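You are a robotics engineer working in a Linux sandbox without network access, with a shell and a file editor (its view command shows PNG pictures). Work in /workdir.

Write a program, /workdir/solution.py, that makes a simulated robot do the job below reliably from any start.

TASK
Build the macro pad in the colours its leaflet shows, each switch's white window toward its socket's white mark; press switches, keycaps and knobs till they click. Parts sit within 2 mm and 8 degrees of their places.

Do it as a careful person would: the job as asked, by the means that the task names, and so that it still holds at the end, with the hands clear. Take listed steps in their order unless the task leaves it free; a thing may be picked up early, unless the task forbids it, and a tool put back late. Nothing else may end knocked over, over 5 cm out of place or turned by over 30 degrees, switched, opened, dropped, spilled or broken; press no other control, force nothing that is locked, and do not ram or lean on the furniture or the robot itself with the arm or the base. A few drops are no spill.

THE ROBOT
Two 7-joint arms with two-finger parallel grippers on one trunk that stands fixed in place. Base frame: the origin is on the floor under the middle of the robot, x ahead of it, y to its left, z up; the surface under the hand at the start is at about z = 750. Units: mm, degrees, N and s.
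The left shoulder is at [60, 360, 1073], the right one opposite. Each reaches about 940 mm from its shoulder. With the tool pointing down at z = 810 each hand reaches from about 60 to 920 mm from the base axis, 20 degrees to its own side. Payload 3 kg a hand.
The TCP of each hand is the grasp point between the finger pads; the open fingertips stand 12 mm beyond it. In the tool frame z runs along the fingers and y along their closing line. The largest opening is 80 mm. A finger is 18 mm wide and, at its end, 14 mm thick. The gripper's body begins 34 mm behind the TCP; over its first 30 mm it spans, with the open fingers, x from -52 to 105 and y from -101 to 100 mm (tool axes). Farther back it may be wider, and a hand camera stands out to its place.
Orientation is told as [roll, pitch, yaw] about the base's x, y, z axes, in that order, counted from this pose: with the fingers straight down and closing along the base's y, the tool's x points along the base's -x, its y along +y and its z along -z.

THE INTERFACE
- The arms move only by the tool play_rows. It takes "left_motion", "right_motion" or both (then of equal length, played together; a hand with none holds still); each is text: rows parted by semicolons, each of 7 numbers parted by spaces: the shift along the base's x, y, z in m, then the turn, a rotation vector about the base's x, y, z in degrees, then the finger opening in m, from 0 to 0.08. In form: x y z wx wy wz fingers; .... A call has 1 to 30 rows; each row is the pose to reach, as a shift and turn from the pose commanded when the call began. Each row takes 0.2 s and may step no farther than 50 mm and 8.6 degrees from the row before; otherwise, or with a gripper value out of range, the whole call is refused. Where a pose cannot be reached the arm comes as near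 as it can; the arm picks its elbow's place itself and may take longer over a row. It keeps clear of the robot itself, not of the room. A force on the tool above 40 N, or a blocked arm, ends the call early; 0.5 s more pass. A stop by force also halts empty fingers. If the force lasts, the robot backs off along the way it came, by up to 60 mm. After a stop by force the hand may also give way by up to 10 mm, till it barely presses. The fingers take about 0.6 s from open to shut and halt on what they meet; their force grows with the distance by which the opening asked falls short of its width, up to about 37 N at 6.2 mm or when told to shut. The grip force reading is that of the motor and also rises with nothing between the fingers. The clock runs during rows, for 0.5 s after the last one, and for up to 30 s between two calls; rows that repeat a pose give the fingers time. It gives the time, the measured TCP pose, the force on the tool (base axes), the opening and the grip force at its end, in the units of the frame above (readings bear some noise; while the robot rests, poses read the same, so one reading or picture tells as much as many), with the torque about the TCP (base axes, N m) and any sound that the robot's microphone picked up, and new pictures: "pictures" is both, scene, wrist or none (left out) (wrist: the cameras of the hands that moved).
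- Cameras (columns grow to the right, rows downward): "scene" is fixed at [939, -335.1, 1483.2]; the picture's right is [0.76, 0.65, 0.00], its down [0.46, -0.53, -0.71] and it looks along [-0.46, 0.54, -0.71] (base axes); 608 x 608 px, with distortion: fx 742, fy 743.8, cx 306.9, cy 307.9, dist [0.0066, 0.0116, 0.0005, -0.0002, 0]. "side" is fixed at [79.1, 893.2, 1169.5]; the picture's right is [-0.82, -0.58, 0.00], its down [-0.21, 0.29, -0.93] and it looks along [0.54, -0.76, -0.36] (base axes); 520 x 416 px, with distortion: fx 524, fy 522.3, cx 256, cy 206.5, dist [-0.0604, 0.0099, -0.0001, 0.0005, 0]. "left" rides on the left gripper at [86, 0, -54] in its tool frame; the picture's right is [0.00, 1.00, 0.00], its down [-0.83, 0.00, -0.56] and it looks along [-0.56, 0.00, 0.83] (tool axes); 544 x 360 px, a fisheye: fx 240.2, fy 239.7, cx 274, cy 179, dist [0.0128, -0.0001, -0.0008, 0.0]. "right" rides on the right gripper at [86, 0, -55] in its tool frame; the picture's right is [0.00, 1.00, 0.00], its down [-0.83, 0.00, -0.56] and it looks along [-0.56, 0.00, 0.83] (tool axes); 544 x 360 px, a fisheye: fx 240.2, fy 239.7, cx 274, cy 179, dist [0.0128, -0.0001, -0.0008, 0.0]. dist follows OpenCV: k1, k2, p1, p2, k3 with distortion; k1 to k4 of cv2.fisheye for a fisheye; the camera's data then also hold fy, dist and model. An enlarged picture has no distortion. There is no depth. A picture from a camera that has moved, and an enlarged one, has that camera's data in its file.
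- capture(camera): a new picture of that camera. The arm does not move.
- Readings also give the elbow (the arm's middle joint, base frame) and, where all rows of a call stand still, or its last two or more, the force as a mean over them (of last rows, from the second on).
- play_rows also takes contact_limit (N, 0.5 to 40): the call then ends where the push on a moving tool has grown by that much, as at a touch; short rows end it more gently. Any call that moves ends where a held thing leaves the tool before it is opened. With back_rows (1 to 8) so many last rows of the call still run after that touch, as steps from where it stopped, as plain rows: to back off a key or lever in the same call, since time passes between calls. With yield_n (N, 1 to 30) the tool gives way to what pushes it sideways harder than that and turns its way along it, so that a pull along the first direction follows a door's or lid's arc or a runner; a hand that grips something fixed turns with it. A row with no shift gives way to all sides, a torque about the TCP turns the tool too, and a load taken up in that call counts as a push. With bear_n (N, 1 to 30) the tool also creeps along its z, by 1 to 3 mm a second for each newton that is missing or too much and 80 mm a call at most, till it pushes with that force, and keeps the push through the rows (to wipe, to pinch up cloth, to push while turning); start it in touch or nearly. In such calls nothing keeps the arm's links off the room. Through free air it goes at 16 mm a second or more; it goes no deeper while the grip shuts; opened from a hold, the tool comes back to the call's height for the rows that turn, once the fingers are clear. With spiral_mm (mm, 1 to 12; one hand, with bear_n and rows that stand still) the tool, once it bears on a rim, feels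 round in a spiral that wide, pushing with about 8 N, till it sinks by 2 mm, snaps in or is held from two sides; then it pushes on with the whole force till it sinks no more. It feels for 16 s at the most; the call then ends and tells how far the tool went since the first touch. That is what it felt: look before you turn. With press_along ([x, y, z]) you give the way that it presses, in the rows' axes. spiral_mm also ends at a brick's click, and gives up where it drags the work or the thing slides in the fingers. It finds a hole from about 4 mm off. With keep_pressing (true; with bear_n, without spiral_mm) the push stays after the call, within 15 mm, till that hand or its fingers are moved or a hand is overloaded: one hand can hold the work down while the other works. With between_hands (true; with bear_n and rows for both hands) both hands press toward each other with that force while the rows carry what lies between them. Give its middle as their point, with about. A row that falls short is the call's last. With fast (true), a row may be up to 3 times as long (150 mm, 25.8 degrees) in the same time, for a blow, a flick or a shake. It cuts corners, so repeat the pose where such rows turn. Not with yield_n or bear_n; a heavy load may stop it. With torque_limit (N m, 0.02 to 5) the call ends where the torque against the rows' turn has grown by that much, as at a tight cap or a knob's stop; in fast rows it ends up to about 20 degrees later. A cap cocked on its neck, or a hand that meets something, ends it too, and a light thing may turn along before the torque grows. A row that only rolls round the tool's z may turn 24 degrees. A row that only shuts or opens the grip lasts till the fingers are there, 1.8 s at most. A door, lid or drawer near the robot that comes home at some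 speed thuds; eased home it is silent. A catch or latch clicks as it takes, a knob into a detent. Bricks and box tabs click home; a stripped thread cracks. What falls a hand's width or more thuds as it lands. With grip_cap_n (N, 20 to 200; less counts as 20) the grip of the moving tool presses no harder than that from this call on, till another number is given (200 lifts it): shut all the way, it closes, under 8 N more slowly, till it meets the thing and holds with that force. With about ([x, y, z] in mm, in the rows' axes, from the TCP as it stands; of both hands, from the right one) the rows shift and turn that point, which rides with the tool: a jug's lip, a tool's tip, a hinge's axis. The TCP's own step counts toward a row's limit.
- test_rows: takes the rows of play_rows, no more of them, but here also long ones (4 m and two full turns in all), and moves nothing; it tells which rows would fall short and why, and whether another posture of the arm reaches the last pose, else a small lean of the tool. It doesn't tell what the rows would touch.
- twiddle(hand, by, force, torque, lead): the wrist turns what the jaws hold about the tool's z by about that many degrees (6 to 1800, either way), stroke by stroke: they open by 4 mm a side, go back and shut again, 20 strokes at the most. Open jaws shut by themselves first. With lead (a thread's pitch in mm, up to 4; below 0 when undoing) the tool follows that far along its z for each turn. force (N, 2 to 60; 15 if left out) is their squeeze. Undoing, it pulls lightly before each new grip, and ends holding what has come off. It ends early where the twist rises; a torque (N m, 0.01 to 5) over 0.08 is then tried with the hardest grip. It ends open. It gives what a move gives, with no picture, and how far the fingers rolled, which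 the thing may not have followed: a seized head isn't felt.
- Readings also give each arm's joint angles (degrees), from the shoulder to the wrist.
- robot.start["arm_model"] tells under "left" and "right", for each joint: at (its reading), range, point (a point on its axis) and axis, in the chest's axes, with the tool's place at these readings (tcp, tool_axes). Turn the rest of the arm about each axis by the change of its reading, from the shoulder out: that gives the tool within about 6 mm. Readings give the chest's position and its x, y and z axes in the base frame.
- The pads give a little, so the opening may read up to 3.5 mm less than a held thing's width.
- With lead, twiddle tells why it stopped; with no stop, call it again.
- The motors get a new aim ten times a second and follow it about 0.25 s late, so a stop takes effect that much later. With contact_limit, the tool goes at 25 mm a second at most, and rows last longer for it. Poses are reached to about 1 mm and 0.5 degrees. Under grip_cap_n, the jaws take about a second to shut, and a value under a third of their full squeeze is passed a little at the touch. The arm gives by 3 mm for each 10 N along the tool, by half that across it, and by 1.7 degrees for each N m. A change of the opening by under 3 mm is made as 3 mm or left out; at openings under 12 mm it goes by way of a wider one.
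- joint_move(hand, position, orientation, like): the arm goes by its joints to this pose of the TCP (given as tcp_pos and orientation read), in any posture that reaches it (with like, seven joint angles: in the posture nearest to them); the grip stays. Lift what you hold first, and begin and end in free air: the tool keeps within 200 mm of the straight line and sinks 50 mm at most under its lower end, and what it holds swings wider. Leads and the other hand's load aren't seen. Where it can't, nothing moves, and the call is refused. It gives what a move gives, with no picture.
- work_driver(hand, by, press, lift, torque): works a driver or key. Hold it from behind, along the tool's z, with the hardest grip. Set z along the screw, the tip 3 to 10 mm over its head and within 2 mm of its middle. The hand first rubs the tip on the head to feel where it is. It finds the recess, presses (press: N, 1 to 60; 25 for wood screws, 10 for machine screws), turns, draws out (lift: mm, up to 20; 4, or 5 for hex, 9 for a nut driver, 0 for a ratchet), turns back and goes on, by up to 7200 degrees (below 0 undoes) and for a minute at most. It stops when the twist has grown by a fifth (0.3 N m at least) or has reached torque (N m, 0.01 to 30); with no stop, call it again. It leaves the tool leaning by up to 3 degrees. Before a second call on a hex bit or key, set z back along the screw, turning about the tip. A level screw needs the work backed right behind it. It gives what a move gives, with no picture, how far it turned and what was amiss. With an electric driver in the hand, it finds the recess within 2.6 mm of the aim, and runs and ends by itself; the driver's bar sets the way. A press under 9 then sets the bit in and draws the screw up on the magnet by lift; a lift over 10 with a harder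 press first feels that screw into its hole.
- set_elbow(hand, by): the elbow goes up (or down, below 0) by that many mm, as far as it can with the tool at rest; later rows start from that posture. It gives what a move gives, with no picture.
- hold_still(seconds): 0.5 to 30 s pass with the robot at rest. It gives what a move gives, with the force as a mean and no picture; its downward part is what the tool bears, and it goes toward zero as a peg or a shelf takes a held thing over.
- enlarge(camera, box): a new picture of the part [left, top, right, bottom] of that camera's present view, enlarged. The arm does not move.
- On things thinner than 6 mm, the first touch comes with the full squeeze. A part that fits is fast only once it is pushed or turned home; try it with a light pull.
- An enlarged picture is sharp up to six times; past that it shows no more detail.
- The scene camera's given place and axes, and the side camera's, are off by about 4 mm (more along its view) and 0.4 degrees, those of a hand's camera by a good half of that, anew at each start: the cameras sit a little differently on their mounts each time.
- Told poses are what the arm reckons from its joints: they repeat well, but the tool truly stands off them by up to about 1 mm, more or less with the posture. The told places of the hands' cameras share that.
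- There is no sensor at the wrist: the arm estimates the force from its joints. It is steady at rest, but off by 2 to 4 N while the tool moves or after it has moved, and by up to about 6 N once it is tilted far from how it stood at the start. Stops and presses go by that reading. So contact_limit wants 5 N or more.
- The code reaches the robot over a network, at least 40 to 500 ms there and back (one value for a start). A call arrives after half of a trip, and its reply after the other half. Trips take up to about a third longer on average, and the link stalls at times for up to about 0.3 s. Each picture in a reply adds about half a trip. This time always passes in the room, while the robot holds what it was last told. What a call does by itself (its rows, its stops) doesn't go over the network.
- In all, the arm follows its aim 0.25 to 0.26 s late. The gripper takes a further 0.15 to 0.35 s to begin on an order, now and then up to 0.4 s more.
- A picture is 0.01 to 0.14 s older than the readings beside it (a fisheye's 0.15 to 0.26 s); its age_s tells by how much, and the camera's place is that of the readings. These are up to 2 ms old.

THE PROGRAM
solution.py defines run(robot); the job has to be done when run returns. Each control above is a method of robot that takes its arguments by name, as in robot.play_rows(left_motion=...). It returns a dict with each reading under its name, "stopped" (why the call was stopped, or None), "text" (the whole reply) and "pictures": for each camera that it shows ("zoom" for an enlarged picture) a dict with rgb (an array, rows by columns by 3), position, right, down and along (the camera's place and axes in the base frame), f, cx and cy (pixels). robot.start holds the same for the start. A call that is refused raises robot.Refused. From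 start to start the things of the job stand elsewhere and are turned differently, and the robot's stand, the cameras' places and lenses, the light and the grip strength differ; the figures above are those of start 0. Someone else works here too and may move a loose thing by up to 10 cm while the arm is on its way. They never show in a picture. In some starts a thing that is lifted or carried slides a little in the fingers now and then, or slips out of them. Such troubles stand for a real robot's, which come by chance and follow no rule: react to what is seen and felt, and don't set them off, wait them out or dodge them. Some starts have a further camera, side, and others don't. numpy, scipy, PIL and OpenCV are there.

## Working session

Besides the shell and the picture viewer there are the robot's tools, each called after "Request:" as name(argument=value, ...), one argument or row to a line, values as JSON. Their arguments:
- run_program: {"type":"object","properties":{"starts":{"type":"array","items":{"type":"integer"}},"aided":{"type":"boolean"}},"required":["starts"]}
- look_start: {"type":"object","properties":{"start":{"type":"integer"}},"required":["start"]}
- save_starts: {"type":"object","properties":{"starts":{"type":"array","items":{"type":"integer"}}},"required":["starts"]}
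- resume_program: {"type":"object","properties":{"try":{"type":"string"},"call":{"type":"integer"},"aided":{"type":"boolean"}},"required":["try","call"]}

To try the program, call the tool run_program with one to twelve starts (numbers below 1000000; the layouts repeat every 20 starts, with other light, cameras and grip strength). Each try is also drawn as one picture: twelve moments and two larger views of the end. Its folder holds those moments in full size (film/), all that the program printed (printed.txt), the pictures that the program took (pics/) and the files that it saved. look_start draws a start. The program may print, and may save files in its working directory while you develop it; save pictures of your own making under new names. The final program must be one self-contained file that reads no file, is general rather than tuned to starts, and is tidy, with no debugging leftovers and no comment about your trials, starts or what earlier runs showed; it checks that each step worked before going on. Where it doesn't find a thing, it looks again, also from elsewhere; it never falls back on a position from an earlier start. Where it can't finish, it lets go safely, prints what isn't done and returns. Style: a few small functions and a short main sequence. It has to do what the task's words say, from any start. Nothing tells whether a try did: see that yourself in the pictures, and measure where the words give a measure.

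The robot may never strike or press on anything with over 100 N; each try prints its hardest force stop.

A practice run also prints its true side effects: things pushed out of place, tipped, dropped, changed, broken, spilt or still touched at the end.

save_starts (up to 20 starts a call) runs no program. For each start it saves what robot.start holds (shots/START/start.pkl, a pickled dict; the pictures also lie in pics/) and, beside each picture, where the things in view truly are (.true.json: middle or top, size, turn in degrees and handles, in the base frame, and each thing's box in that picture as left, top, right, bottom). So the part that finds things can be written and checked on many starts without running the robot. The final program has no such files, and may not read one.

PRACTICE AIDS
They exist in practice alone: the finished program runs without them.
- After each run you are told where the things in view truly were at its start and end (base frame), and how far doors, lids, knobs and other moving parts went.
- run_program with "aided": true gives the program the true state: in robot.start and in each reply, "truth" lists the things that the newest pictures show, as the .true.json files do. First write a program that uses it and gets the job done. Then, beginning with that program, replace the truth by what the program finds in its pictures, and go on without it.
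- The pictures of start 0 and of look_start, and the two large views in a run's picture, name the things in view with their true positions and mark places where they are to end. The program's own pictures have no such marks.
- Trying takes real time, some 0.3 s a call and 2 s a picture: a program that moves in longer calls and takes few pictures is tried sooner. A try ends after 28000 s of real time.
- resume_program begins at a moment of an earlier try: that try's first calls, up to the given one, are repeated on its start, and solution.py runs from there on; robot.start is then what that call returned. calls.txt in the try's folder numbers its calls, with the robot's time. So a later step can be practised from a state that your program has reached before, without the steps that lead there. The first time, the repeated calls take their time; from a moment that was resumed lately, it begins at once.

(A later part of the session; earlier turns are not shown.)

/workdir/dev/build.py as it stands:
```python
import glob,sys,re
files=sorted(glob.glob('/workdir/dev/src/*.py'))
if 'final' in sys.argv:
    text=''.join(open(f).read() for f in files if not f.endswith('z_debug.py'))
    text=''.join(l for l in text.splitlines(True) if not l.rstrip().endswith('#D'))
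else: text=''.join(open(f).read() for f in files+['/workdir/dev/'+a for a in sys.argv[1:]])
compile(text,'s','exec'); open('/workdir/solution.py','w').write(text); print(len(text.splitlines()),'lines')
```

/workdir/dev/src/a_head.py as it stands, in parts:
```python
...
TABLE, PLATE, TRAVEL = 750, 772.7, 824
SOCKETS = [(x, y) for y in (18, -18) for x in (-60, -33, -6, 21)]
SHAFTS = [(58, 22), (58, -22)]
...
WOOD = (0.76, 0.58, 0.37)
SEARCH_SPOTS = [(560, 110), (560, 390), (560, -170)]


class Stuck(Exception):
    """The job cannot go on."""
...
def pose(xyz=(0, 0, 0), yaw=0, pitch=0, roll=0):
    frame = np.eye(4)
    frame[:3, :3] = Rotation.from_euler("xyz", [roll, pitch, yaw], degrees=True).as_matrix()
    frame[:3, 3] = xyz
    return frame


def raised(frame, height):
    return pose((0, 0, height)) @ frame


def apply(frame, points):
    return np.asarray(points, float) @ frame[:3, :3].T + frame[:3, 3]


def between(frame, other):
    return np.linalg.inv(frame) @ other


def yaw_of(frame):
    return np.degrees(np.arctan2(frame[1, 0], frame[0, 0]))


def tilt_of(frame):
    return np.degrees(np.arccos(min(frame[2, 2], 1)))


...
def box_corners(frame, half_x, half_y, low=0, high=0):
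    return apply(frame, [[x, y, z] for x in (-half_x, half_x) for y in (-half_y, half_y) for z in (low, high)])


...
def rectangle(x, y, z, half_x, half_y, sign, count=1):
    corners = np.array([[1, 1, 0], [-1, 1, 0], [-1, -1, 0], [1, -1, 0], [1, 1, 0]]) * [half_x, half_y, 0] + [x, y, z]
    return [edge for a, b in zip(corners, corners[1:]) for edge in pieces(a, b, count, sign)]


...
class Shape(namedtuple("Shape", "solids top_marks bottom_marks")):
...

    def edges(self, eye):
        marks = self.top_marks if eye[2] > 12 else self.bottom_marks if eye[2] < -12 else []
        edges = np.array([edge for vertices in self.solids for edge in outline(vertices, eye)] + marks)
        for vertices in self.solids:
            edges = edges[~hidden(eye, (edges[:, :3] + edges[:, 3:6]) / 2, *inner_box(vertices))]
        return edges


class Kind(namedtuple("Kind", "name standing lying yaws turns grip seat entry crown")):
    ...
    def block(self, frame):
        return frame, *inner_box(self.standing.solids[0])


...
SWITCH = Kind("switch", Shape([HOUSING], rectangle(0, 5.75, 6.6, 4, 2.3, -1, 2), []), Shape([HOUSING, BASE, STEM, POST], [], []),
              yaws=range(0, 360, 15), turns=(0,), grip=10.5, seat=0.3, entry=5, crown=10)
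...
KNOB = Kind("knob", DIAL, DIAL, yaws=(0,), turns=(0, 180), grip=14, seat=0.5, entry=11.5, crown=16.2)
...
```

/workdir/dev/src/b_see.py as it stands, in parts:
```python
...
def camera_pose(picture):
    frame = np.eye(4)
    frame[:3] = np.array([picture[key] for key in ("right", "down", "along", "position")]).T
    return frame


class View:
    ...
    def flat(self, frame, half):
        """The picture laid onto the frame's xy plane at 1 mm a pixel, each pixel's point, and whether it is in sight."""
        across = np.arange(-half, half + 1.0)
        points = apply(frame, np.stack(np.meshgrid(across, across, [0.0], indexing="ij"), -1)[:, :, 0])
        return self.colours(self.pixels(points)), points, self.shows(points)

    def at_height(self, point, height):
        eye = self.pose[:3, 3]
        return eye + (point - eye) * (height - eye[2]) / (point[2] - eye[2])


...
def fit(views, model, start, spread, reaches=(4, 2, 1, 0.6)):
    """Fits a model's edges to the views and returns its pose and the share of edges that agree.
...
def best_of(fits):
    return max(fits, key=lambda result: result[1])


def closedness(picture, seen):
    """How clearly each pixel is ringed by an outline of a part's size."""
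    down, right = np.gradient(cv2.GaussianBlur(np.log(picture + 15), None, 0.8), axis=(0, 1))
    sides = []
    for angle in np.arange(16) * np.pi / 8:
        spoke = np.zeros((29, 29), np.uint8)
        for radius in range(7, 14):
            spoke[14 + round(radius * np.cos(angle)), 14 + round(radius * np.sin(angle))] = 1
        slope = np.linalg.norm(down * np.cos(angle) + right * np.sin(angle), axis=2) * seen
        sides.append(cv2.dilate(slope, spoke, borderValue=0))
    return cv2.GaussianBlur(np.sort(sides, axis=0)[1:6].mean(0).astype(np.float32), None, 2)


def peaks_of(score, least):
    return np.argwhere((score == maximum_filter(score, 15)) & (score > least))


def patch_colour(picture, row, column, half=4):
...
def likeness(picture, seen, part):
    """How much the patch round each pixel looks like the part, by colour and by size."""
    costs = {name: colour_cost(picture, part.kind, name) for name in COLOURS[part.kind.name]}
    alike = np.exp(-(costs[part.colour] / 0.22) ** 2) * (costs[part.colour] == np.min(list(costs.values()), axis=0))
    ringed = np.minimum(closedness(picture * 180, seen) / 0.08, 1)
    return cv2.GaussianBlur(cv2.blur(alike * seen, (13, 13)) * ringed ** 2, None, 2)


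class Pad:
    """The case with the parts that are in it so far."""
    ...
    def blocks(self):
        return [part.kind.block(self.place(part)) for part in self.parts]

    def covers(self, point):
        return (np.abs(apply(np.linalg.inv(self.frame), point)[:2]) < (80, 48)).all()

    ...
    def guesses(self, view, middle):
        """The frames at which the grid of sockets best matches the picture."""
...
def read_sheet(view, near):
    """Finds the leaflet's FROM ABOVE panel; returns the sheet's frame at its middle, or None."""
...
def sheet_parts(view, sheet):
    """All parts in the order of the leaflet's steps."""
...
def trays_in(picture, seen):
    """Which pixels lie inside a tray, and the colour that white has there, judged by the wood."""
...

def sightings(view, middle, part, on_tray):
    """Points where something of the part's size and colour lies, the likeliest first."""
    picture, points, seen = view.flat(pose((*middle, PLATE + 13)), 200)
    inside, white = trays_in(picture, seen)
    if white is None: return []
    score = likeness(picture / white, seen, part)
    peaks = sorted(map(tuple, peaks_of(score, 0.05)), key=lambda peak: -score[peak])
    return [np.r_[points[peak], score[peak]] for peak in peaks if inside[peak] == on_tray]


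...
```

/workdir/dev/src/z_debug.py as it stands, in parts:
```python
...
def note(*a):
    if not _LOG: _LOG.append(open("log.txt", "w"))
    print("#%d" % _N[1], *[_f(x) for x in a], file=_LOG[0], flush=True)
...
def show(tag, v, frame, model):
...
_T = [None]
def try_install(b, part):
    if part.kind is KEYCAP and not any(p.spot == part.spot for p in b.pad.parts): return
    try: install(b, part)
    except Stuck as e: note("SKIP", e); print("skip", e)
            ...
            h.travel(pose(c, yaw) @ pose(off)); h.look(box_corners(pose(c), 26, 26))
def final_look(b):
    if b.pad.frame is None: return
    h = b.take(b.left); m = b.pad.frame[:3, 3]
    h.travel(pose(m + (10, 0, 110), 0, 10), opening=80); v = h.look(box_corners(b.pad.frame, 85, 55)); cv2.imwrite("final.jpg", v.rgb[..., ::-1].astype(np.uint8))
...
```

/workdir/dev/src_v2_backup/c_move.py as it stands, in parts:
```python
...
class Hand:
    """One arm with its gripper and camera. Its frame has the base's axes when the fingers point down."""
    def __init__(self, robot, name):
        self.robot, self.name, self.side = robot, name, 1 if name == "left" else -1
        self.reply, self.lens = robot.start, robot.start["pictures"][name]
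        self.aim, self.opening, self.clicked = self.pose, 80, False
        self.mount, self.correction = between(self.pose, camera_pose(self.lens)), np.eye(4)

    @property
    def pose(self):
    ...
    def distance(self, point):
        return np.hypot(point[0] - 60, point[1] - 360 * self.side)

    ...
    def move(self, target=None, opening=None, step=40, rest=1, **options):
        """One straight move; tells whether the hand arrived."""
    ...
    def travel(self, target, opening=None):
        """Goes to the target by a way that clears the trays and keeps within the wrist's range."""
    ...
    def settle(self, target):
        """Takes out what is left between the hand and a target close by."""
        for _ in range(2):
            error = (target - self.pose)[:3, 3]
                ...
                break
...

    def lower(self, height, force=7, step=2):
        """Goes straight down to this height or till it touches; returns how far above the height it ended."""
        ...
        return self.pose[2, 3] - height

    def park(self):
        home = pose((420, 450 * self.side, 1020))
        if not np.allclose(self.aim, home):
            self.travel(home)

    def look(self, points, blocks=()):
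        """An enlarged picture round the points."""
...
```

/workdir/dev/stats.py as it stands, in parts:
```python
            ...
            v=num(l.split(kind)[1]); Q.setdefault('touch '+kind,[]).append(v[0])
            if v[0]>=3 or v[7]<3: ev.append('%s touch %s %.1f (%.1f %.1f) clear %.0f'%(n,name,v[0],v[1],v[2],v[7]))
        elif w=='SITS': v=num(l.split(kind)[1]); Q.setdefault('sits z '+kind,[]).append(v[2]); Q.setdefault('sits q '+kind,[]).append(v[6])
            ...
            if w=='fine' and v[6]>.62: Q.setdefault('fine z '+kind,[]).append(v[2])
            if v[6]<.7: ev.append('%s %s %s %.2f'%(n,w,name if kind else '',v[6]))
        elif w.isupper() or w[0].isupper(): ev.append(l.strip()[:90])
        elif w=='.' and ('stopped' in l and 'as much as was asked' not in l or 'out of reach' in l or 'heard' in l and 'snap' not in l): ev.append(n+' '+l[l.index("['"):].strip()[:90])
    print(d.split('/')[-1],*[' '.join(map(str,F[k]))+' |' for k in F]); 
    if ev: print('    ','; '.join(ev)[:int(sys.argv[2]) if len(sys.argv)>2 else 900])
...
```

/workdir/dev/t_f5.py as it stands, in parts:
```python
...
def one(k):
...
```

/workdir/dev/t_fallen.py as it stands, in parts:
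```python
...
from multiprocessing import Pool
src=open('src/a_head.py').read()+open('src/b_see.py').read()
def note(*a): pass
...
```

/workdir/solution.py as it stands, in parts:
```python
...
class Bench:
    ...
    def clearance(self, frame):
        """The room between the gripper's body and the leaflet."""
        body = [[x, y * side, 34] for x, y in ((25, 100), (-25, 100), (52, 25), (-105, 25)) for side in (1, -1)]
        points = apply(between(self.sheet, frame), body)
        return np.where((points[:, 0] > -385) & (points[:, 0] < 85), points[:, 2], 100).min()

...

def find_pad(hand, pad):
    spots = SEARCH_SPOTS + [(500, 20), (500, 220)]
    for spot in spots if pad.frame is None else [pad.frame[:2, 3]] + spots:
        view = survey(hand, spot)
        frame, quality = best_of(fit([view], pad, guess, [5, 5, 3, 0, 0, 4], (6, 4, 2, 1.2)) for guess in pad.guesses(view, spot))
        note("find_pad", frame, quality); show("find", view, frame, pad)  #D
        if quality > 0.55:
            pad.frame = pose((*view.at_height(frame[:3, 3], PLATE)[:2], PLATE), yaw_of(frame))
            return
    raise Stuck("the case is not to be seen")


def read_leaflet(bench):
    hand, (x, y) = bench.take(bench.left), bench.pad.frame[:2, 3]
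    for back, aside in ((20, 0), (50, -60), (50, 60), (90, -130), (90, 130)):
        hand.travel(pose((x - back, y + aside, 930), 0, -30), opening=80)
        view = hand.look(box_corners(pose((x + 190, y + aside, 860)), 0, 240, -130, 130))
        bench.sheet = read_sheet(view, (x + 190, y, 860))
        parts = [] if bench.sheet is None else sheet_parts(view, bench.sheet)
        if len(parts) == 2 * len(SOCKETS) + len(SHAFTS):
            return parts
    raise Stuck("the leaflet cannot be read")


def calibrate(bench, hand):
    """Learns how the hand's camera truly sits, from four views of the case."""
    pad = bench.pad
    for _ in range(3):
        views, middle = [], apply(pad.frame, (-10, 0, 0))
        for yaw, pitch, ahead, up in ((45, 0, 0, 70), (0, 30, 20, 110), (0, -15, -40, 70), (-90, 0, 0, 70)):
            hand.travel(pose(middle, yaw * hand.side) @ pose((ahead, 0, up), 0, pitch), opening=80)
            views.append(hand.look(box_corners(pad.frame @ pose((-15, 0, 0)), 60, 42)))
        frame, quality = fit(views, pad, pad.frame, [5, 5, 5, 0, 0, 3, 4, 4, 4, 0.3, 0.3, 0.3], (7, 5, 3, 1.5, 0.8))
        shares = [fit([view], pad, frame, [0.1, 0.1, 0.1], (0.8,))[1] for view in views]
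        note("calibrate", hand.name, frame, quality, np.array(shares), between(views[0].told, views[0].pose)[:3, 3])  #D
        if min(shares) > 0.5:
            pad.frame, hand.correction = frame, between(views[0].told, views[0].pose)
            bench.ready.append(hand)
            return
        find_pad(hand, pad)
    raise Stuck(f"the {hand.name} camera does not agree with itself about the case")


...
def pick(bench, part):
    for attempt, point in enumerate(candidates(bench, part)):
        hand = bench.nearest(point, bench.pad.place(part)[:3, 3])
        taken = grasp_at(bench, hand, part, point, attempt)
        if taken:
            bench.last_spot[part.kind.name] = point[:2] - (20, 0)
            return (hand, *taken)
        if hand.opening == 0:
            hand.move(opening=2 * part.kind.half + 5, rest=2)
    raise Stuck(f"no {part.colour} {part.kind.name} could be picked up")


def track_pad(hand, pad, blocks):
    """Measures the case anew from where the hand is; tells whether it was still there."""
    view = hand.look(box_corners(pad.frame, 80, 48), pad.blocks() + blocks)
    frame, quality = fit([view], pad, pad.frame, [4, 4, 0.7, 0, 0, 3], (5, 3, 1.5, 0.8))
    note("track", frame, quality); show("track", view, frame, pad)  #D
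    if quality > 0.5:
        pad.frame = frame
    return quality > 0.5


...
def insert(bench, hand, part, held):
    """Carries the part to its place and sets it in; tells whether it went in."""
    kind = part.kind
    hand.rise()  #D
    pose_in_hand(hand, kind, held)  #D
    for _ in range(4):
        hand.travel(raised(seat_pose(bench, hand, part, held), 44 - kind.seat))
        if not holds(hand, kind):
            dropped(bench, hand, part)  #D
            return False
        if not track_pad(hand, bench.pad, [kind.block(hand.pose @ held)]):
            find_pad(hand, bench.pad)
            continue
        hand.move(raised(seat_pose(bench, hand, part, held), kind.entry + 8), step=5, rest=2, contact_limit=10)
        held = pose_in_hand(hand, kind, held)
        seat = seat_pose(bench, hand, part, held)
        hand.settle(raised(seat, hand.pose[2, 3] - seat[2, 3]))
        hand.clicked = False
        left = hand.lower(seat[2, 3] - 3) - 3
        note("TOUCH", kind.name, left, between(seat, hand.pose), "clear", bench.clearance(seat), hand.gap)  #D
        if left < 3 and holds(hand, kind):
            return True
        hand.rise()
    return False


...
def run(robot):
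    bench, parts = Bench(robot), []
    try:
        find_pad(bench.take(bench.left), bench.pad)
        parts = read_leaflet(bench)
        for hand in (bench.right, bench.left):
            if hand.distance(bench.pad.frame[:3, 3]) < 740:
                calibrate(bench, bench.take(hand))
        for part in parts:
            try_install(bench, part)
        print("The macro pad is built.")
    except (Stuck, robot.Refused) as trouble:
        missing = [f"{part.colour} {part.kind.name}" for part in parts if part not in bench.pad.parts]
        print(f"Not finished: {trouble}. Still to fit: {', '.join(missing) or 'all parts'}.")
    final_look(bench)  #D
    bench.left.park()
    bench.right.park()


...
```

```bash
cd /workdir/dev && python - <<'EOF'
p='src/b_see.py'; s=open(p).read()
a=s.index('def sightings')
s=s[:a]+'''def edginess(view, frame, half):
    """Where the frame's xy plane shows sharp edges, at 1 mm a pixel; what is out of sight counts as one."""
    picture, _, seen = view.flat(frame, half)
    return np.float32((np.linalg.norm(log_slopes(picture), axis=(0, 3)) > 0.08) | ~seen)


def crowding(view, grasp, kind):
    """How much stands where the fingers would come down."""
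    edges = edginess(view, pose((*grasp[:2, 3], grasp[2, 3] - 8), yaw_of(grasp)), 26)[17:36]
    width = 23 - round(kind.half)
    return max(edges[:, :width].mean(), edges[:, -width:].mean())


def hollow(view, frame, kind):
    """Whether the top of a cap or knob at this pose shows the hole of an underside."""
    grey = view.flat(frame @ pose((0, 0, kind.top)), 6)[0].mean(2)
    around = min(side.mean() for side in (grey[5:8, :2], grey[5:8, -2:], grey[:2, 5:8], grey[-2:, 5:8]))
    return kind is not SWITCH and grey[5:8, 5:8].mean() < 0.83 * around


def fit_standing(views, kind, frame, heights, yaws=(0,)):
    """Fits an upright part that the first view shows at the frame, from each of these heights and yaws."""
    middle = apply(frame, (0, 0, kind.top / 2))
    starts = [pose(views[0].at_height(middle, height + kind.top / 2) - (0, 0, kind.top / 2), yaw_of(frame) + yaw)
              for height in heights for yaw in yaws]
    return best_of(fit(views, kind.standing, start, [4, 4, 6, 0, 0, 10 * (kind is not KNOB)]) for start in starts)


def rough_pose(view, kind, point):
    """The pose of a part that stands near the point, from one picture taken from above."""
    picture, points, seen = view.flat(pose(point), 36)
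    ringed = closedness(picture, seen) * seen * np.exp(-(np.linalg.norm(points - point, axis=2) / 20) ** 2)
    middle = points.reshape(-1, 3)[ringed.argmax()]
    return fit_standing([view], kind, pose(middle - (0, 0, kind.top / 2)), (PLATE + 8, TABLE + 5), kind.yaws)


def middle_of(views, white, part, point):
    """Where near the point the views agree on something that looks like the part."""
    best = []
    for height in range(TABLE + 5, TABLE + 48, 4):
        layers = [view.flat(pose((*point[:2], height)), 32) for view in views]
        points = layers[0][1]
        score = sum(likeness(picture / white, seen, part) for picture, _, seen in layers)
        score *= np.exp(-(np.linalg.norm((points - point)[..., :2], axis=2) / 35) ** 2)
        best.append((points.reshape(-1, 3)[score.argmax()], score.max()))
    return best_of(best)[0]


def lying_pose(views, kind, middle):
    """The pose of a part that may lie any way up, and how well it fits."""
    spread = [4, 4, 4, 15, 15, 15 * (kind is not KNOB)]
    starts = [pose(middle, yaw, tilt) @ pose((0, 0, -kind.top / 2))
              for tilt in (0, 45, 90, 135, 180) for yaw in range(0, 360 if tilt % 180 else 90, 18)]
    rough = sorted((fit(views, kind.lying, start, spread, (4, 2.5, 1.2)) for start in starts), key=lambda one: -one[1])
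    frame, quality = best_of(fit(views, kind.lying, start, spread, (2, 1, 0.6)) for start, _ in rough[:8])
    flip = pose((0, 0, kind.top), pitch=180)
    if kind is not SWITCH and abs(frame[2, 2]) > 0.8:
        frame = frame if frame[2, 2] > 0 else frame @ flip
        frame = frame @ flip if hollow(views[0], frame, kind) else frame
    return frame, quality
'''
s=s.replace('''def closedness(picture, seen):
    """How clearly each pixel is ringed by an outline of a part's size."""
    down, right = np.gradient(cv2.GaussianBlur(np.log(picture + 15), None, 0.8), axis=(0, 1))
''','''def log_slopes(picture):
    return np.gradient(cv2.GaussianBlur(np.log(picture + 15), None, 0.8), axis=(0, 1))


def closedness(picture, seen):
    """How clearly each pixel is ringed by an outline of a part's size."""
    down, right = log_slopes(picture)
''')
s=s.replace('''def peaks_of(score, least):
    return np.argwhere((score == maximum_filter(score, 15)) & (score > least))
''','''def peaks_of(score, least):
    peaks = np.argwhere((score == maximum_filter(score, 15)) & (score > least))
    return sorted(map(tuple, peaks), key=lambda peak: -score[peak])
''')
s=s.replace('''    def edges(self, eye):
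        edges = rectangle(0, 0, 0, 79.7''','''    def explains(self, point, kind):
        """Whether what looks like a part of this kind at the point is one that is already fitted."""
        return any(np.linalg.norm(self.place(part)[:2, 3] - point[:2]) < 8
                   for part in self.parts if kind is SWITCH or part.kind is not SWITCH)

    def edges(self, eye):
        edges = rectangle(0, 0, 0, 79.7''')
open(p,'w').write(s)

p='src/a_head.py'; s=open(p).read()
s=s.replace('''def tilt_of(frame):
    return np.degrees(np.arccos(min(frame[2, 2], 1)))
''','''def lean_of(frame):
    """How far the frame's z axis leans toward +x."""
    return np.degrees(np.arctan2(frame[0, 2], frame[2, 2]))
''')
s=s.replace('''SEARCH_SPOTS = [(560, 110), (560, 390), (560, -170)]
''','''SEARCH_SPOTS = [(560, 110), (560, 390), (560, -170)]
FRONT_SPOTS = [(370, 50), (400, 330), (400, -230)]
LEANS = (-33, 52)
''')
open(p,'w').write(s)

p='src/c_move.py'; s=open(p).read()
s=s.replace('''camera_pose(self.lens)), np.eye(4)
''','''camera_pose(self.lens)), np.eye(4)
        self.white = np.full(3, 200.0)
''')
s=s.replace('''    def park(self):''','''    def close_on(self, grasp, kind):
        """Comes down on a part from just above it and shuts the fingers; tells whether it holds it."""
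        above = raised(grasp, kind.top + 6)
        self.move(above, opening=2 * kind.half + (3 if grasp[2, 2] > 0.99 else 8), step=5, rest=3, contact_limit=10)
        self.settle(above)
        if self.lower(grasp[2, 3], step=3) > 2 or np.linalg.norm((self.pose - grasp)[:2, 3]) > 2.5:
            note("BLOCKED", self.pose[2, 3] - grasp[2, 3])  #D
            return False
        self.move(opening=0, rest=2)
        if not self.holds(kind):
            note("MISSED", self.gap)  #D
            self.release()
        return self.opening == 0

    def holds(self, kind):
        return self.opening == 0 and abs(self.gap + 0.85 - 2 * kind.half) < 1.3

    def release(self):
        self.move(opening=self.gap + 5, rest=2)

    def set_down(self, target):
        """Lowers what the hand holds till it touches, near the target, and lets it go."""
        self.travel(raised(target, 16))
        self.lower(target[2, 3] - 6)
        self.release()

    def park(self):''')
open(p,'w').write(s)
EOF
cat > src/d_job.py <<'EOF'


# Getting ready

class Bench:
    """The two hands and what is known of the case, the leaflet and the table."""

    def __init__(self, robot):
        self.left, self.right = Hand(robot, "left"), Hand(robot, "right")
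        self.pad, self.sheet, self.free_spot, self.ready, self.last_spot = Pad(), None, None, [], {}

    def take(self, hand):
        (self.right if hand is self.left else self.left).park()
        return hand

    def nearest(self, *points):
        return self.take(min(self.ready, key=lambda hand: max(hand.distance(point) for point in points)))

    def clearance(self, frame):
        """The room between the gripper's body and the leaflet."""
        body = [[x, y * side, 34] for x, y in ((25, 100), (-25, 100), (52, 25), (-105, 25)) for side in (1, -1)]
        points = apply(between(self.sheet, frame), body)
        return np.where((points[:, 0] > -385) & (points[:, 0] < 85), points[:, 2], 100).min()

    def room(self):
        """The least clearance over the places of the case."""
        return min(max(self.clearance(self.pad.frame @ pose((*spot, 12), turn)) for turn in (0, 180))
                   for spot in SOCKETS + SHAFTS)

    def strain(self, hand, frame):
        twist = abs(hand.twist(frame))
        return twist / 10 + max(twist - 135, 0) * 3 + max(4 - self.clearance(frame), 0) * 10


def survey(hand, spot):
    hand.travel(pose((*spot, 1030), 0, 20))
    return hand.look(box_corners(pose((*spot, PLATE)), 180, 180))


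def find_pad(hand, pad):
    spots = SEARCH_SPOTS + [(500, 20), (500, 220)]
    for spot in spots if pad.frame is None else [pad.frame[:2, 3]] + spots:
        view = survey(hand, spot)
        frame, quality = best_of(fit([view], pad, guess, [5, 5, 3, 0, 0, 4], (6, 4, 2, 1.2))
                                 for guess in pad.guesses(view, spot))
        note("find_pad", frame, quality); show("find", view, frame, pad)  #D
        if quality > 0.55:
            pad.frame = pose((*view.at_height(frame[:3, 3], PLATE)[:2], PLATE), yaw_of(frame))
            return
    raise Stuck("the case is not to be seen")


def read_leaflet(bench):
    hand, (x, y) = bench.take(bench.left), bench.pad.frame[:2, 3]
    for back, aside in ((20, 0), (50, -60), (50, 60), (90, -130), (90, 130)):
        hand.travel(pose((x - back, y + aside, 930), 0, -30), opening=80)
        view = hand.look(box_corners(pose((x + 190, y + aside, 860)), 0, 240, -130, 130))
        bench.sheet = read_sheet(view, (x + 190, y, 860))
        parts = [] if bench.sheet is None else sheet_parts(view, bench.sheet)
        if len(parts) == 2 * len(SOCKETS) + len(SHAFTS):
            return parts
    raise Stuck("the leaflet cannot be read")


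def calibrate(hand, pad):
    """Learns how the hand's camera truly sits, from four views of the case; tells whether they agreed."""
    for _ in range(3):
        views, middle = [], apply(pad.frame, (-10, 0, 0))
        for yaw, pitch, ahead, up in ((45, 0, 0, 70), (0, 30, 20, 110), (0, -15, -40, 70), (-90, 0, 0, 70)):
            hand.travel(pose(middle, yaw * hand.side) @ pose((ahead, 0, up), 0, pitch), opening=80)
            views.append(hand.look(box_corners(pad.frame @ pose((-15, 0, 0)), 60, 42)))
        frame, quality = fit(views, pad, pad.frame, [5, 5, 5, 0, 0, 3, 4, 4, 4, 0.3, 0.3, 0.3], (7, 5, 3, 1.5, 0.8))
        note("calibrate", hand.name, frame, quality, between(views[0].told, views[0].pose)[:3, 3])  #D
        if min(fit([view], pad, frame, [0.1, 0.1, 0.1], (0.8,))[1] for view in views) > 0.5:
            pad.frame, hand.correction = frame, between(views[0].told, views[0].pose)
            return True
        find_pad(hand, pad)
    return False


def ready_hands(bench):
    for hand in (bench.right, bench.left):
        if hand.distance(bench.pad.frame[:3, 3]) < 740 and calibrate(bench.take(hand), bench.pad):
            bench.ready.append(hand)
    if not bench.ready:
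        raise Stuck("the hands' cameras cannot measure the case")


def make_room(bench):
    """Draws the case a little nearer, by the fingertips behind it, so that the gripper clears the leaflet."""
    pad, hand = bench.pad, bench.nearest(bench.pad.frame[:3, 3])
    find_pad(hand, pad)
    rim = apply(pad.frame, np.array(rectangle(0, 0, 0, 80, 47.5, 0, 40))[:, :3])
    behind = rim[np.abs(rim[:, 1] - pad.frame[1, 3]) < 16, 0].max() + 11
    hook = pose((behind, pad.frame[1, 3], PLATE + 7.5), pitch=-20)
    note("ROOM", bench.room(), bench.clearance(hook))  #D
    hand.travel(raised(hook, 14), opening=0)
    if hand.lower(hook[2, 3]) < 2:
        hand.move(pose((np.clip(bench.room() - 18, -48, 0), 0, 0)) @ hand.aim, step=4, contact_limit=25)
    find_pad(hand, pad)
    note("ROOM after", bench.room())  #D


# Picking up

def sightings(bench, part, spot, where):
    """Points round the spot where something like the part lies, the likeliest first."""
    hand = bench.nearest(spot)
    picture, points, seen = survey(hand, spot).flat(pose((*spot, PLATE + 13)), 200)
    in_tray, white = trays_in(picture, seen)
    hand.white = hand.white if white is None else white
    score = likeness(picture / hand.white, seen, part)
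    note("sightings", part.colour, where, [(int(100 * score[p]), *map(int, points[p][:2])) for p in peaks_of(score, 0.12)[:6]])  #D
    return [points[peak] for peak in peaks_of(score, 0.12)
            if {"trays": in_tray[peak], "case": bench.pad.covers(points[peak]), "anywhere": True}[where]
            and not bench.pad.explains(points[peak], part.kind)
            and bench.clearance(pose(points[peak] + (45, 0, 55))) > 5][:4]


def choose_grasp(bench, hand, part, found, view):
    """The part's pose, turned to suit the best grasp, and the hand's pose relative to that."""
    options = []
    for quarter in (0, 180) if part.kind is SWITCH else (0, 90, 180, 270):
        turned = found if part.kind is SWITCH else found @ pose(yaw=quarter)
        grip = pose((0, 0, part.kind.grip), quarter if part.kind is SWITCH else 0)
        at_end = min(bench.strain(hand, bench.pad.place(part) @ pose(yaw=turn) @ grip) for turn in part.kind.turns)
        cost = at_end + bench.strain(hand, turned @ grip) + 200 * crowding(view, turned @ grip, part.kind)
        note("  option", quarter, cost, crowding(view, turned @ grip, part.kind), bench.clearance(turned @ grip))  #D
        options.append(((turned, grip), -cost))
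    return best_of(options)[0]


def grasp_standing(bench, hand, part, point):
    """Takes the part if it stands upright at the point; returns its pose in the hand, or None."""
    kind = part.kind
    hand.travel(pose(point + (45, 0, 55)), opening=2 * kind.half + 25)
    views = [hand.look(box_corners(pose(point), 36, 36))]
    found, quality = rough_pose(views[0], kind, point)
    note("rough", found, quality); show("rough", views[0], found, kind.standing)  #D
    if quality < 0.68 or hollow(views[0], found, kind):
        return None
    found, grip = choose_grasp(bench, hand, part, found, views[0])
    hand.travel(raised(found @ grip, max(26, PLATE + 25 - found[2, 3])))
    views.append(hand.look(box_corners(found, 22, 22, -8, 24)))
    found, quality = fit_standing(views, kind, found, range(TABLE, TABLE + 45, 6))
    note("fine", found, quality); show("fine", views[1], found, kind.standing)  #D
    if quality < (0.5 if kind is KNOB else 0.6) or not hand.close_on(found @ grip, kind):
        return None
    held = between(hand.pose, found)
    note("held", held, hand.gap)  #D
    return pose((held[0, 3] * (kind is not KNOB), 0, held[2, 3]), yaw_of(grip))


def find_free_spot(hand):
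    """The middle of the emptiest stretch of table in front of the case."""
    middle = np.array([*FRONT_SPOTS[0], TABLE])
    clutter = cv2.blur(edginess(survey(hand, FRONT_SPOTS[0]), pose(middle), 200), (181, 181))
    shifts = [(x, y) for y in (0, -50, 50, -100, 100) for x in (0, -30)]
    note("free", np.array([100 * clutter[200 + x, 200 + y] for x, y in shifts]))  #D
    return middle + (*min(shifts, key=lambda shift: round(clutter[200 + shift[0], 200 + shift[1]], 2)), 0)


def lying_grasps(bench, hand, kind, found, view):
    """Hand poses that take a fallen part by two of its sides, the best first. On the free spot the hand may lean."""
    middle, options = apply(found, (0, 0, kind.top / 2)), []
    lowest = apply(found, np.vstack(kind.lying.solids))[:, 2].min()
    may_lean = np.linalg.norm(middle - bench.free_spot) < 60
    for across in (found[:3, 0], -found[:3, 0], found[:3, 1], -found[:3, 1]):
        level = pose(middle, np.degrees(np.arctan2(-across[0], across[1])))
        leaning = np.clip(np.mean(LEANS) + lean_of(between(level, found)) / 2, *LEANS)
        for pitch, aside in [(leaning, 0)] * may_lean + [(0, 0), (0, 5), (0, -5)]:
            grasp = level @ pose(pitch=pitch) @ pose((aside, 0, 8))
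            grasp[2, 3] = max(grasp[2, 3], lowest + (16.8 if pitch else 13.5))
            cost = bench.strain(hand, grasp) + 200 * crowding(view, grasp, kind) + abs(aside) - 30 * bool(pitch)
            if abs(across[2]) < 0.6:
                options.append((grasp, cost + 100 * abs(across[2])))
    return [grasp for grasp, _ in sorted(options, key=lambda option: option[1])]


def turn_up(bench, hand, part, point):
    """Moves a fallen or hemmed-in part to the free spot and turns it toward upright; tells whether it did."""
    kind, views = part.kind, []
    for yaw, ahead in ((0, 45), (-70, 0), (50, 0)):
        hand.travel(pose((point[0] + ahead, point[1], TRAVEL + 15), yaw * hand.side), opening=2 * kind.half + 25)
        views.append(hand.look(box_corners(pose(point), 34, 34, -30, 5)))
    found, quality = lying_pose(views, kind, middle_of(views, hand.white, part, point))
    note("LYING", found, quality, "tilt", np.degrees(np.arccos(min(found[2, 2], 1)))); show("lying", views[0], found, kind.lying)  #D
    if quality < 0.56:
        return False
    if bench.free_spot is None:
        bench.free_spot = find_free_spot(hand)
    for grasp in lying_grasps(bench, hand, kind, found, views[0])[:5]:
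        if hand.travel(raised(grasp, 30)) and hand.close_on(grasp, kind):
            pitch = np.clip(-lean_of(between(hand.pose, found)), *LEANS)
            note("TURN", grasp, pitch)  #D
            hand.set_down(pose(bench.free_spot + (0, 0, 15), -90 * hand.side, pitch))
            return True
    return False


def pick(bench, part, lost):
    """Seeks the part in the trays, then anywhere; returns the hand that took it and its pose there, or None.

    A part that was lost is first sought on the case, where it would be in the way.
    """
    spots = [bench.last_spot.get(part.kind.name, SEARCH_SPOTS[1 if part.kind is SWITCH else 2])] + SEARCH_SPOTS
    searches = [(bench.pad.frame[:2, 3], "case")] * lost + [(spot, "trays") for spot in spots[:2]]
    for spot, where in searches + [(spot, "anywhere") for spot in spots + FRONT_SPOTS]:
        for point in sightings(bench, part, spot, where):
            hand = bench.nearest(point, bench.pad.place(part)[:3, 3])
            for _ in range(6):
                held = grasp_standing(bench, hand, part, point)
                if held is not None:
                    if where == "trays":
                        bench.last_spot[part.kind.name] = point[:2] - (20, 0)
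                    return hand, held
                if where == "trays" or not turn_up(bench, hand, part, point):
                    break
                point = bench.free_spot + (0, 0, 25)
    return None


# Fitting

def track_pad(hand, pad, blocks):
    """Measures the case anew from where the hand is; tells whether it was still there."""
    view = hand.look(box_corners(pad.frame, 80, 48), pad.blocks() + blocks)
    frame, quality = fit([view], pad, pad.frame, [4, 4, 0.7, 0, 0, 3], (5, 3, 1.5, 0.8))
    note("track", frame, quality); show("track", view, frame, pad)  #D
    if quality > 0.55:
        pad.frame = frame
    return quality > 0.55


def pose_in_hand(hand, kind, held):
    """Measures how the part sits in the fingers, where it may have slid."""
    view = hand.look(box_corners(hand.pose @ held, 16, 16, -6, 14))
    starts = [raised(hand.pose @ held, -slide) for slide in (0, 1.5, 3, 4.5, 6)]
    frame, quality = best_of(fit([view], kind.standing, start, [0.3, 0.3, 1, 0, 0.7], (1.2, 0.8)) for start in starts)
    note("in hand", between(held, between(hand.pose, frame)), quality, hand.gap); show("held", view, frame, kind.standing)  #D
    return between(hand.pose, frame) if quality > 0.55 else held


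def seat_pose(bench, hand, part, held):
    poses = [bench.pad.place(part) @ pose(yaw=turn) @ np.linalg.inv(held) for turn in part.kind.turns]
    return min(poses, key=lambda frame: bench.strain(hand, frame))


def feel_in(hand, kind, seat):
    """Lowers the part into its seat. Where it meets the rim, it lifts and tries a little to the other side."""
    hand.settle(raised(seat, hand.pose[2, 3] - seat[2, 3]))
    for most in (2.3, 2.6, 2.9, 2.9, 2.9):
        above = hand.lower(seat[2, 3] - 3) - 3
        miss = (hand.pose - seat)[:2, 3]
        note("TOUCH", kind.name, above, between(seat, hand.pose), hand.gap)  #D
        if np.linalg.norm(miss) > 3 or above < -2 or not hand.holds(kind):
            return False
        if above < most:
            return True
        hand.move(raised(hand.aim, 3), step=3)
        hand.settle(pose((*-0.6 * miss / (np.linalg.norm(miss) + 1e-6), hand.pose[2, 3] - seat[2, 3])) @ seat)
    return False


def insert(bench, hand, part, held):
    """Carries the part to its place and sets it in; tells whether it went in."""
    kind = part.kind
    for _ in range(4):
        hand.travel(raised(seat_pose(bench, hand, part, held), 44 - kind.seat))
        if not hand.holds(kind):
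            note("DROP", part.colour, kind.name, hand.pose)  #D
            return False
        if not track_pad(hand, bench.pad, [kind.block(hand.pose @ held)]):
            find_pad(hand, bench.pad)
            if bench.room() < -5:
                return False
            continue
        hand.move(raised(seat_pose(bench, hand, part, held), kind.entry + 9), step=5, rest=2, contact_limit=10)
        held, hand.clicked = pose_in_hand(hand, kind, held), False
        if feel_in(hand, kind, seat_pose(bench, hand, part, held)):
            return True
    return False


def press(hand, pad, part):
    """Lets go of the part and pushes on its top with the shut fingers; tells whether it clicked home."""
    top = pose(pad.place(part)[:3, 3] + (0, 0, part.kind.crown + 12), yaw_of(hand.aim))
    hand.release()
    hand.move(raised(top, 8), step=10, rest=0)
    hand.move(opening=0, rest=0)
    for force in (20, 27, 33):
        above = hand.lower(top[2, 3] - 18, force, step=1.5) - 18
        note("PRESS", part.kind.name, force, hand.clicked, above)  #D
        if hand.clicked:
            break
    return hand.clicked and abs(above) < 4


def sits(hand, pad, part):
    """Whether a picture shows the part home at its place."""
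    hand.move(raised(hand.aim, 16), opening=30, step=12, rest=2)
    place = pad.place(part)
    view = hand.look(box_corners(place, 20, 20, 0, 12), pad.blocks())
    frame, quality = fit([view], part.kind.standing, place, [0.3, 0.6, 2, 0, 0, 3], (3, 1.5, 0.8))
    note("SITS", part.kind.name, between(place, frame), quality); show("sits", view, frame, part.kind.standing)  #D
    return quality > 0.6 and np.linalg.norm((frame - place)[:3, 3]) < 1.3


def fit_part(bench, part, hand, held):
    """Fits the part that the hand has just taken, or puts it back; tells whether it is home."""
    origin = hand.aim
    try:
        return insert(bench, hand, part, held) and (press(hand, bench.pad, part) or sits(hand, bench.pad, part))
    finally:
        if hand.opening == 0 and hand.gap > 5:
            hand.set_down(origin)


def install(bench, part):
    for attempt in range(4):
        note("=====", part.colour, part.kind.name, part.spot)  #D
        if attempt:
            find_pad(bench.nearest(bench.pad.frame[:3, 3]), bench.pad)
        if bench.room() < 0:
            make_room(bench)
        taken = pick(bench, part, lost=attempt > 0)
        if taken and fit_part(bench, part, *taken):
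            bench.pad.parts.append(part)
            return
    raise Stuck(f"the {part.colour} {part.kind.name} could not be {'fitted' if taken else 'picked up'}")


def run(robot):
    bench, parts = Bench(robot), []
    try:
        find_pad(bench.take(bench.left), bench.pad)
        parts = read_leaflet(bench)
        ready_hands(bench)
        for part in parts:
            install(bench, part)
        print("The macro pad is built.")
    except (Stuck, robot.Refused) as trouble:
        missing = [f"{part.colour} {part.kind.name}" for part in parts if part not in bench.pad.parts]
        print(f"Not finished: {trouble}. Still to fit: {', '.join(missing) or 'all parts'}.")
    final_look(bench)  #D
    bench.left.park()
    bench.right.park()
EOF
python - <<'EOF'
p='/workdir/dev/src/z_debug.py'; s=open(p).read()
a=s.index('def try_install'); b=s.index('def final_look')
s=s[:a]+s[b:]
s=s.replace("    if b.pad.frame is None: return\n","    if b.pad.frame is None: return\n")
open(p,'w').write(s)
EOF
python build.py; python -m pyflakes ../solution.py 2>&1 | head
```

```text
979 lines
python3.13: No module named pyflakes
```

```bash
cd /workdir/dev && python - <<'EOF'
p='src/c_move.py'; s=open(p).read()
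s=s.replace("def close_on(self, grasp, kind):","def close_on(self, grasp, kind, spare):").replace("2 * kind.half + (3 if grasp[2, 2] > 0.99 else 8)","2 * kind.half + spare")
open(p,'w').write(s)
p='src/d_job.py'; s=open(p).read()
s=s.replace("hand.close_on(found @ grip, kind)","hand.close_on(found @ grip, kind, 3)").replace("hand.close_on(grasp, kind)","hand.close_on(grasp, kind, 6)")
open(p,'w').write(s)
p='stats.py'; s=open(p).read()
s=s.replace("""if v[0]>=3 or v[7]<3: ev.append('%s touch %s %.1f (%.1f %.1f) clear %.0f'%(n,name,v[0],v[1],v[2],v[7]))""","""if v[0]>=2.3 or v[0]<-1: ev.append('%s touch %s %.1f (%.1f %.1f)'%(n,name,v[0],v[1],v[2]))""")
s=s.replace("=='35'","=='33'").replace("if v[6]<.7: ev","if v[6]<(.6 if kind=='knob' else .68): ev")
s=s.replace("""    print(d.split('/')[-1],*[' '.join(map(str,F[k]))+' |' for k in F]); ""","""    A=sum(F.values(),[]); print(d.split('/')[-1],'clicks',len(A),{f:A.count(f) for f in set(A)},'calls',n); """)
open(p,'w').write(s)
EOF
python build.py
```

```text
979 lines
```

Request:
run_program(
  starts=[14,6],
  aided=false,
)

```text
start 14: the program ran to its end; ended at 715 s after 478 calls; force stops 1, the hardest at 40 N; side effects: none; picture: runs/017_start14/film.png
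truly, at the start (base frame, mm): macro pad case middle [551.0, 32.0, 767.0], turned -103.0 degrees; red key switch middle [571.0, 330.0, 788.0], turned -90.0 degrees; white keycap middle [519.0, -186.0, 779.0], turned -90.0 degrees; red key switch middle [519.0, 280.0, 788.0], turned -90.0 degrees; yellow keycap middle [571.0, -235.0, 779.0], turned -90.0 degrees; red key switch middle [571.0, 230.0, 788.0], turned -90.0 degrees; orange keycap middle [519.0, -284.0, 779.0], turned -90.0 degrees; red key switch middle [519.0, 180.0, 788.0], turned -90.0 degrees; pink keycap middle [571.0, -137.0, 779.0], turned -90.0 degrees; blue key switch middle [519.0, 330.0, 788.0], turned -90.0 degrees; green keycap middle [571.0, -284.0, 779.0], turned -90.0 degrees; blue key switch middle [571.0, 280.0, 788.0], turned -90.0 degrees; teal keycap middle [519.0, -137.0, 779.0], turned -90.0 degrees; blue key switch middle [519.0, 230.0, 788.0], turned -90.0 degrees; purple keycap middle [571.0, -186.0, 779.0], turned -90.0 degrees; blue key switch middle [571.0, 180.0, 788.0], turned -90.0 degrees
truly, at the end (base frame, mm): macro pad case middle [533.0, 33.0, 767.0], turned -100.0 degrees; red key switch middle [557.0, 62.0, 774.0], turned -101.0 degrees; white keycap middle [562.0, 89.0, 786.0], turned -11.0 degrees; red key switch middle [562.0, 89.0, 774.0], turned -101.0 degrees; yellow keycap middle [557.0, 62.0, 784.0], turned -100.0 degrees; red key switch middle [552.0, 36.0, 774.0], turned -101.0 degrees; orange keycap middle [552.0, 36.0, 784.0], turned -100.0 degrees; red key switch middle [547.0, 9.0, 774.0], turned -101.0 degrees; pink keycap middle [547.0, 9.0, 784.0], turned -10.0 degrees; blue key switch middle [512.0, 16.0, 774.0], turned -101.0 degrees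; green keycap middle [526.0, 95.0, 784.0], turned -100.0 degrees; blue key switch middle [526.0, 95.0, 774.0], turned -101.0 degrees; teal keycap middle [522.0, 69.0, 784.0], turned -100.0 degrees; blue key switch middle [522.0, 69.0, 774.0], turned -101.0 degrees; purple keycap middle [517.0, 42.0, 784.0], turned -11.0 degrees; blue key switch middle [517.0, 42.0, 774.0], turned -101.0 degrees
The macro pad is built.

start 6: the program ran to its end; ended at 1073 s after 725 calls; force stops 0; side effects: none; picture: runs/017_start6/film.png
truly, at the start (base frame, mm): macro pad case middle [531.0, 139.0, 767.0], turned 163.0 degrees; red key switch middle [621.0, 430.0, 788.0], turned -90.0 degrees; white keycap middle [569.0, -86.0, 779.0], turned -90.0 degrees; red key switch middle [569.0, 380.0, 788.0], turned -90.0 degrees; yellow keycap middle [621.0, -135.0, 779.0], turned -90.0 degrees; red key switch middle [621.0, 330.0, 788.0], turned -90.0 degrees; orange keycap middle [569.0, -184.0, 779.0], turned -90.0 degrees; red key switch middle [569.0, 280.0, 788.0], turned -90.0 degrees; pink keycap middle [621.0, -37.0, 779.0], turned -90.0 degrees; blue key switch middle [569.0, 430.0, 788.0], turned -90.0 degrees; green keycap middle [621.0, -184.0, 779.0], turned -90.0 degrees; blue key switch middle [621.0, 380.0, 788.0], turned -90.0 degrees; teal keycap middle [569.0, -37.0, 779.0], turned -90.0 degrees; blue key switch middle [569.0, 330.0, 788.0], turned -90.0 degrees; purple keycap middle [621.0, -86.0, 779.0], turned -90.0 degrees; blue key switch middle [621.0, 280.0, 788.0], turned -90.0 degrees
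truly, at the end (base frame, mm): macro pad case middle [529.0, 139.0, 767.0], turned 164.0 degrees; red key switch middle [529.0, 120.0, 774.0], turned 164.0 degrees; white keycap middle [581.0, 105.0, 784.0], turned -107.0 degrees; red key switch middle [555.0, 112.0, 774.0], turned 164.0 degrees; yellow keycap middle [555.0, 112.0, 784.0], turned -16.0 degrees; red key switch middle [581.0, 105.0, 774.0], turned 164.0 degrees; orange keycap middle [529.0, 120.0, 784.0], turned -16.0 degrees; red key switch middle [503.0, 127.0, 774.0], turned 162.0 degrees; pink keycap middle [503.0, 127.0, 784.0], turned -16.0 degrees; blue key switch middle [513.0, 162.0, 774.0], turned 164.0 degrees; green keycap middle [591.0, 139.0, 784.0], turned -16.0 degrees; blue key switch middle [591.0, 139.0, 774.0], turned 164.0 degrees; teal keycap middle [565.0, 147.0, 784.0], turned -16.0 degrees; blue key switch middle [539.0, 154.0, 774.0], turned 163.0 degrees; purple keycap middle [539.0, 154.0, 784.0], turned 75.0 degrees; blue key switch middle [565.0, 147.0, 774.0], turned 165.0 degrees
The macro pad is built.
```

```bash
cd /workdir && python dev/stats.py 017 2500; grep -n "===== white" runs/017_start14/log.txt
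```

```text
017_start6 clicks 18 {33: 1, 27: 5, 20: 12} calls #725
     #40 touch redsw 2.5 (0.1 -0.2); #44 touch redsw 3.1 (-0.2 0.3); #48 touch redsw 2.6 (-0.2 -0.8); #172 touch bluesw 3.9 (0.5 -0.9); #176 touch bluesw 3.6 (-0.4 1.0); #179 touch bluesw 3.9 (0.1 -0.5); #182 touch bluesw 3.9 (-0.4 1.1); #186 touch bluesw 3.9 (0.3 -0.3); #195 touch bluesw 4.2 (-0.3 0.3); #198 touch bluesw 4.0 (0.5 -0.8); #201 touch bluesw 4.0 (-0.2 0.5); #205 touch bluesw 3.9 (0.4 -0.9); #208 touch bluesw 4.2 (-0.4 0.2); #217 touch bluesw 4.7 (0.5 0.5); #220 touch bluesw 4.5 (-0.2 -0.7); #224 touch bluesw 4.8 (-0.2 0.7); #227 touch bluesw 4.4 (0.1 -0.9); #231 touch bluesw 4.8 (0.1 0.9); #240 touch bluesw 3.8 (0.8 -0.1); #244 touch bluesw 4.0 (-0.6 0.8); #247 touch bluesw 3.9 (0.5 -0.1); #251 touch bluesw 3.6 (-0.4 0.2); #254 touch bluesw 3.9 (0.5 -0.5); #261 AGAIN bluesw; #285 touch bluesw 2.8 (0.3 -0.3); #289 touch bluesw 3.0 (-0.2 0.7); #293 touch bluesw 2.7 (0.2 0.3); #344 touch bluesw 3.1 (0.0 0.2); #348 touch bluesw 3.5 (-0.4 0.1); #351 touch bluesw 3.8 (0.2 -0.3); #355 touch bluesw 3.5 (-0.3 0.7); #359 touch bluesw 3.4 (-0.0 -0.9); #368 touch bluesw 3.2 (0.1 0.8); #372 touch bluesw 3.2 (0.3 -0.2); #375 touch bluesw 4.1 (-0.6 0.1); #378 touch bluesw 3.1 (0.6 -0.3); #381 touch bluesw 4.0 (-0.5 0.4); #391 touch bluesw 3.5 (-0.2 0.1); #394 touch bluesw 3.3 (0.7 0.2); #398 touch bluesw 4.0 (-1.4 0.2); #401 touch bluesw 3.3 (0.7 0.7); #405 touch bluesw 4.1 (-0.5 -0.3); #413 touch bluesw 4.3 (-0.2 -0.7); #417 touch bluesw 4.3 (0.0 0.8); #421 touch bluesw 4.1 (-0.1 -0.7); #425 touch bluesw 4.4 (0.1 1.6); #428 touch bluesw 3.9 (0.1 -0.6); #435 AGAIN bluesw; #458 touch bluesw 2.5 (-0.1 0.4); #462 touch bluesw 2.7 (0.5 -0.6); #466 touch bluesw 2.7 (-0.3 0.6)
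017_start14 clicks 17 {33: 2, 27: 4, 20: 11} calls #478
     #25 ROOM -9.81 25.23; #32 ROOM after 9.03; #192 ['stopped in row 1 (left hand): the force on the tool passed its limit at 40 N (the readin; #248 NOCLICK whiteke1.63
find_pad q None 2 [0.9  0.9  0.94 0.97 0.97]
find_pad q switch 4 [0.89 0.89 0.94 0.97 0.97]
fine q keycap 16 [0.75 0.75 0.83 0.9  0.9 ]
fine q knob 4 [0.67 0.67 0.68 0.72 0.72]
fine q switch 18 [0.72 0.75 0.81 0.88 0.88]
fine z keycap 16 [772.75 772.89 774.21 774.94 775.01]
fine z knob 4 [774.38 774.43 774.83 775.06 775.08]
fine z switch 18 [784.26 784.32 786.   786.82 786.88]
inhand q keycap 16 [0.64 0.68 0.77 0.8  0.81]
inhand q knob 4 [0.83 0.84 0.87 0.89 0.89]
inhand q switch 24 [0.8  0.81 0.85 0.87 0.88]
pressz keycap 15 [-0.7  -0.22  0.58  1.81  2.3 ]
pressz knob 4 [-0.78 -0.76 -0.62 -0.58 -0.57]
pressz switch 16 [0.02 0.04 0.78 1.54 1.6 ]
rough q keycap 16 [0.82 0.87 0.93 0.94 0.95]
rough q knob 4 [0.7  0.7  0.77 0.81 0.81]
rough q switch 18 [0.81 0.82 0.83 0.88 0.89]
sits q keycap 1 [0.88 0.88 0.88 0.88 0.88]
sits z keycap 1 [1.27 1.27 1.27 1.27 1.27]
touch keycap 16 [-0.05  0.07  1.44  1.99  2.01]
touch knob 4 [1.08 1.09 1.17 1.53 1.59]
touch switch 62 [0.41 1.38 3.49 4.46 4.76]
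track q keycap 16 [0.81 0.82 0.88 0.92 0.92]
track q knob 4 [0.81 0.81 0.84 0.87 0.87]
track q switch 24 [0.78 0.8  0.85 0.93 0.93]
267:#220 ===== white keycap (-60, 18)
```

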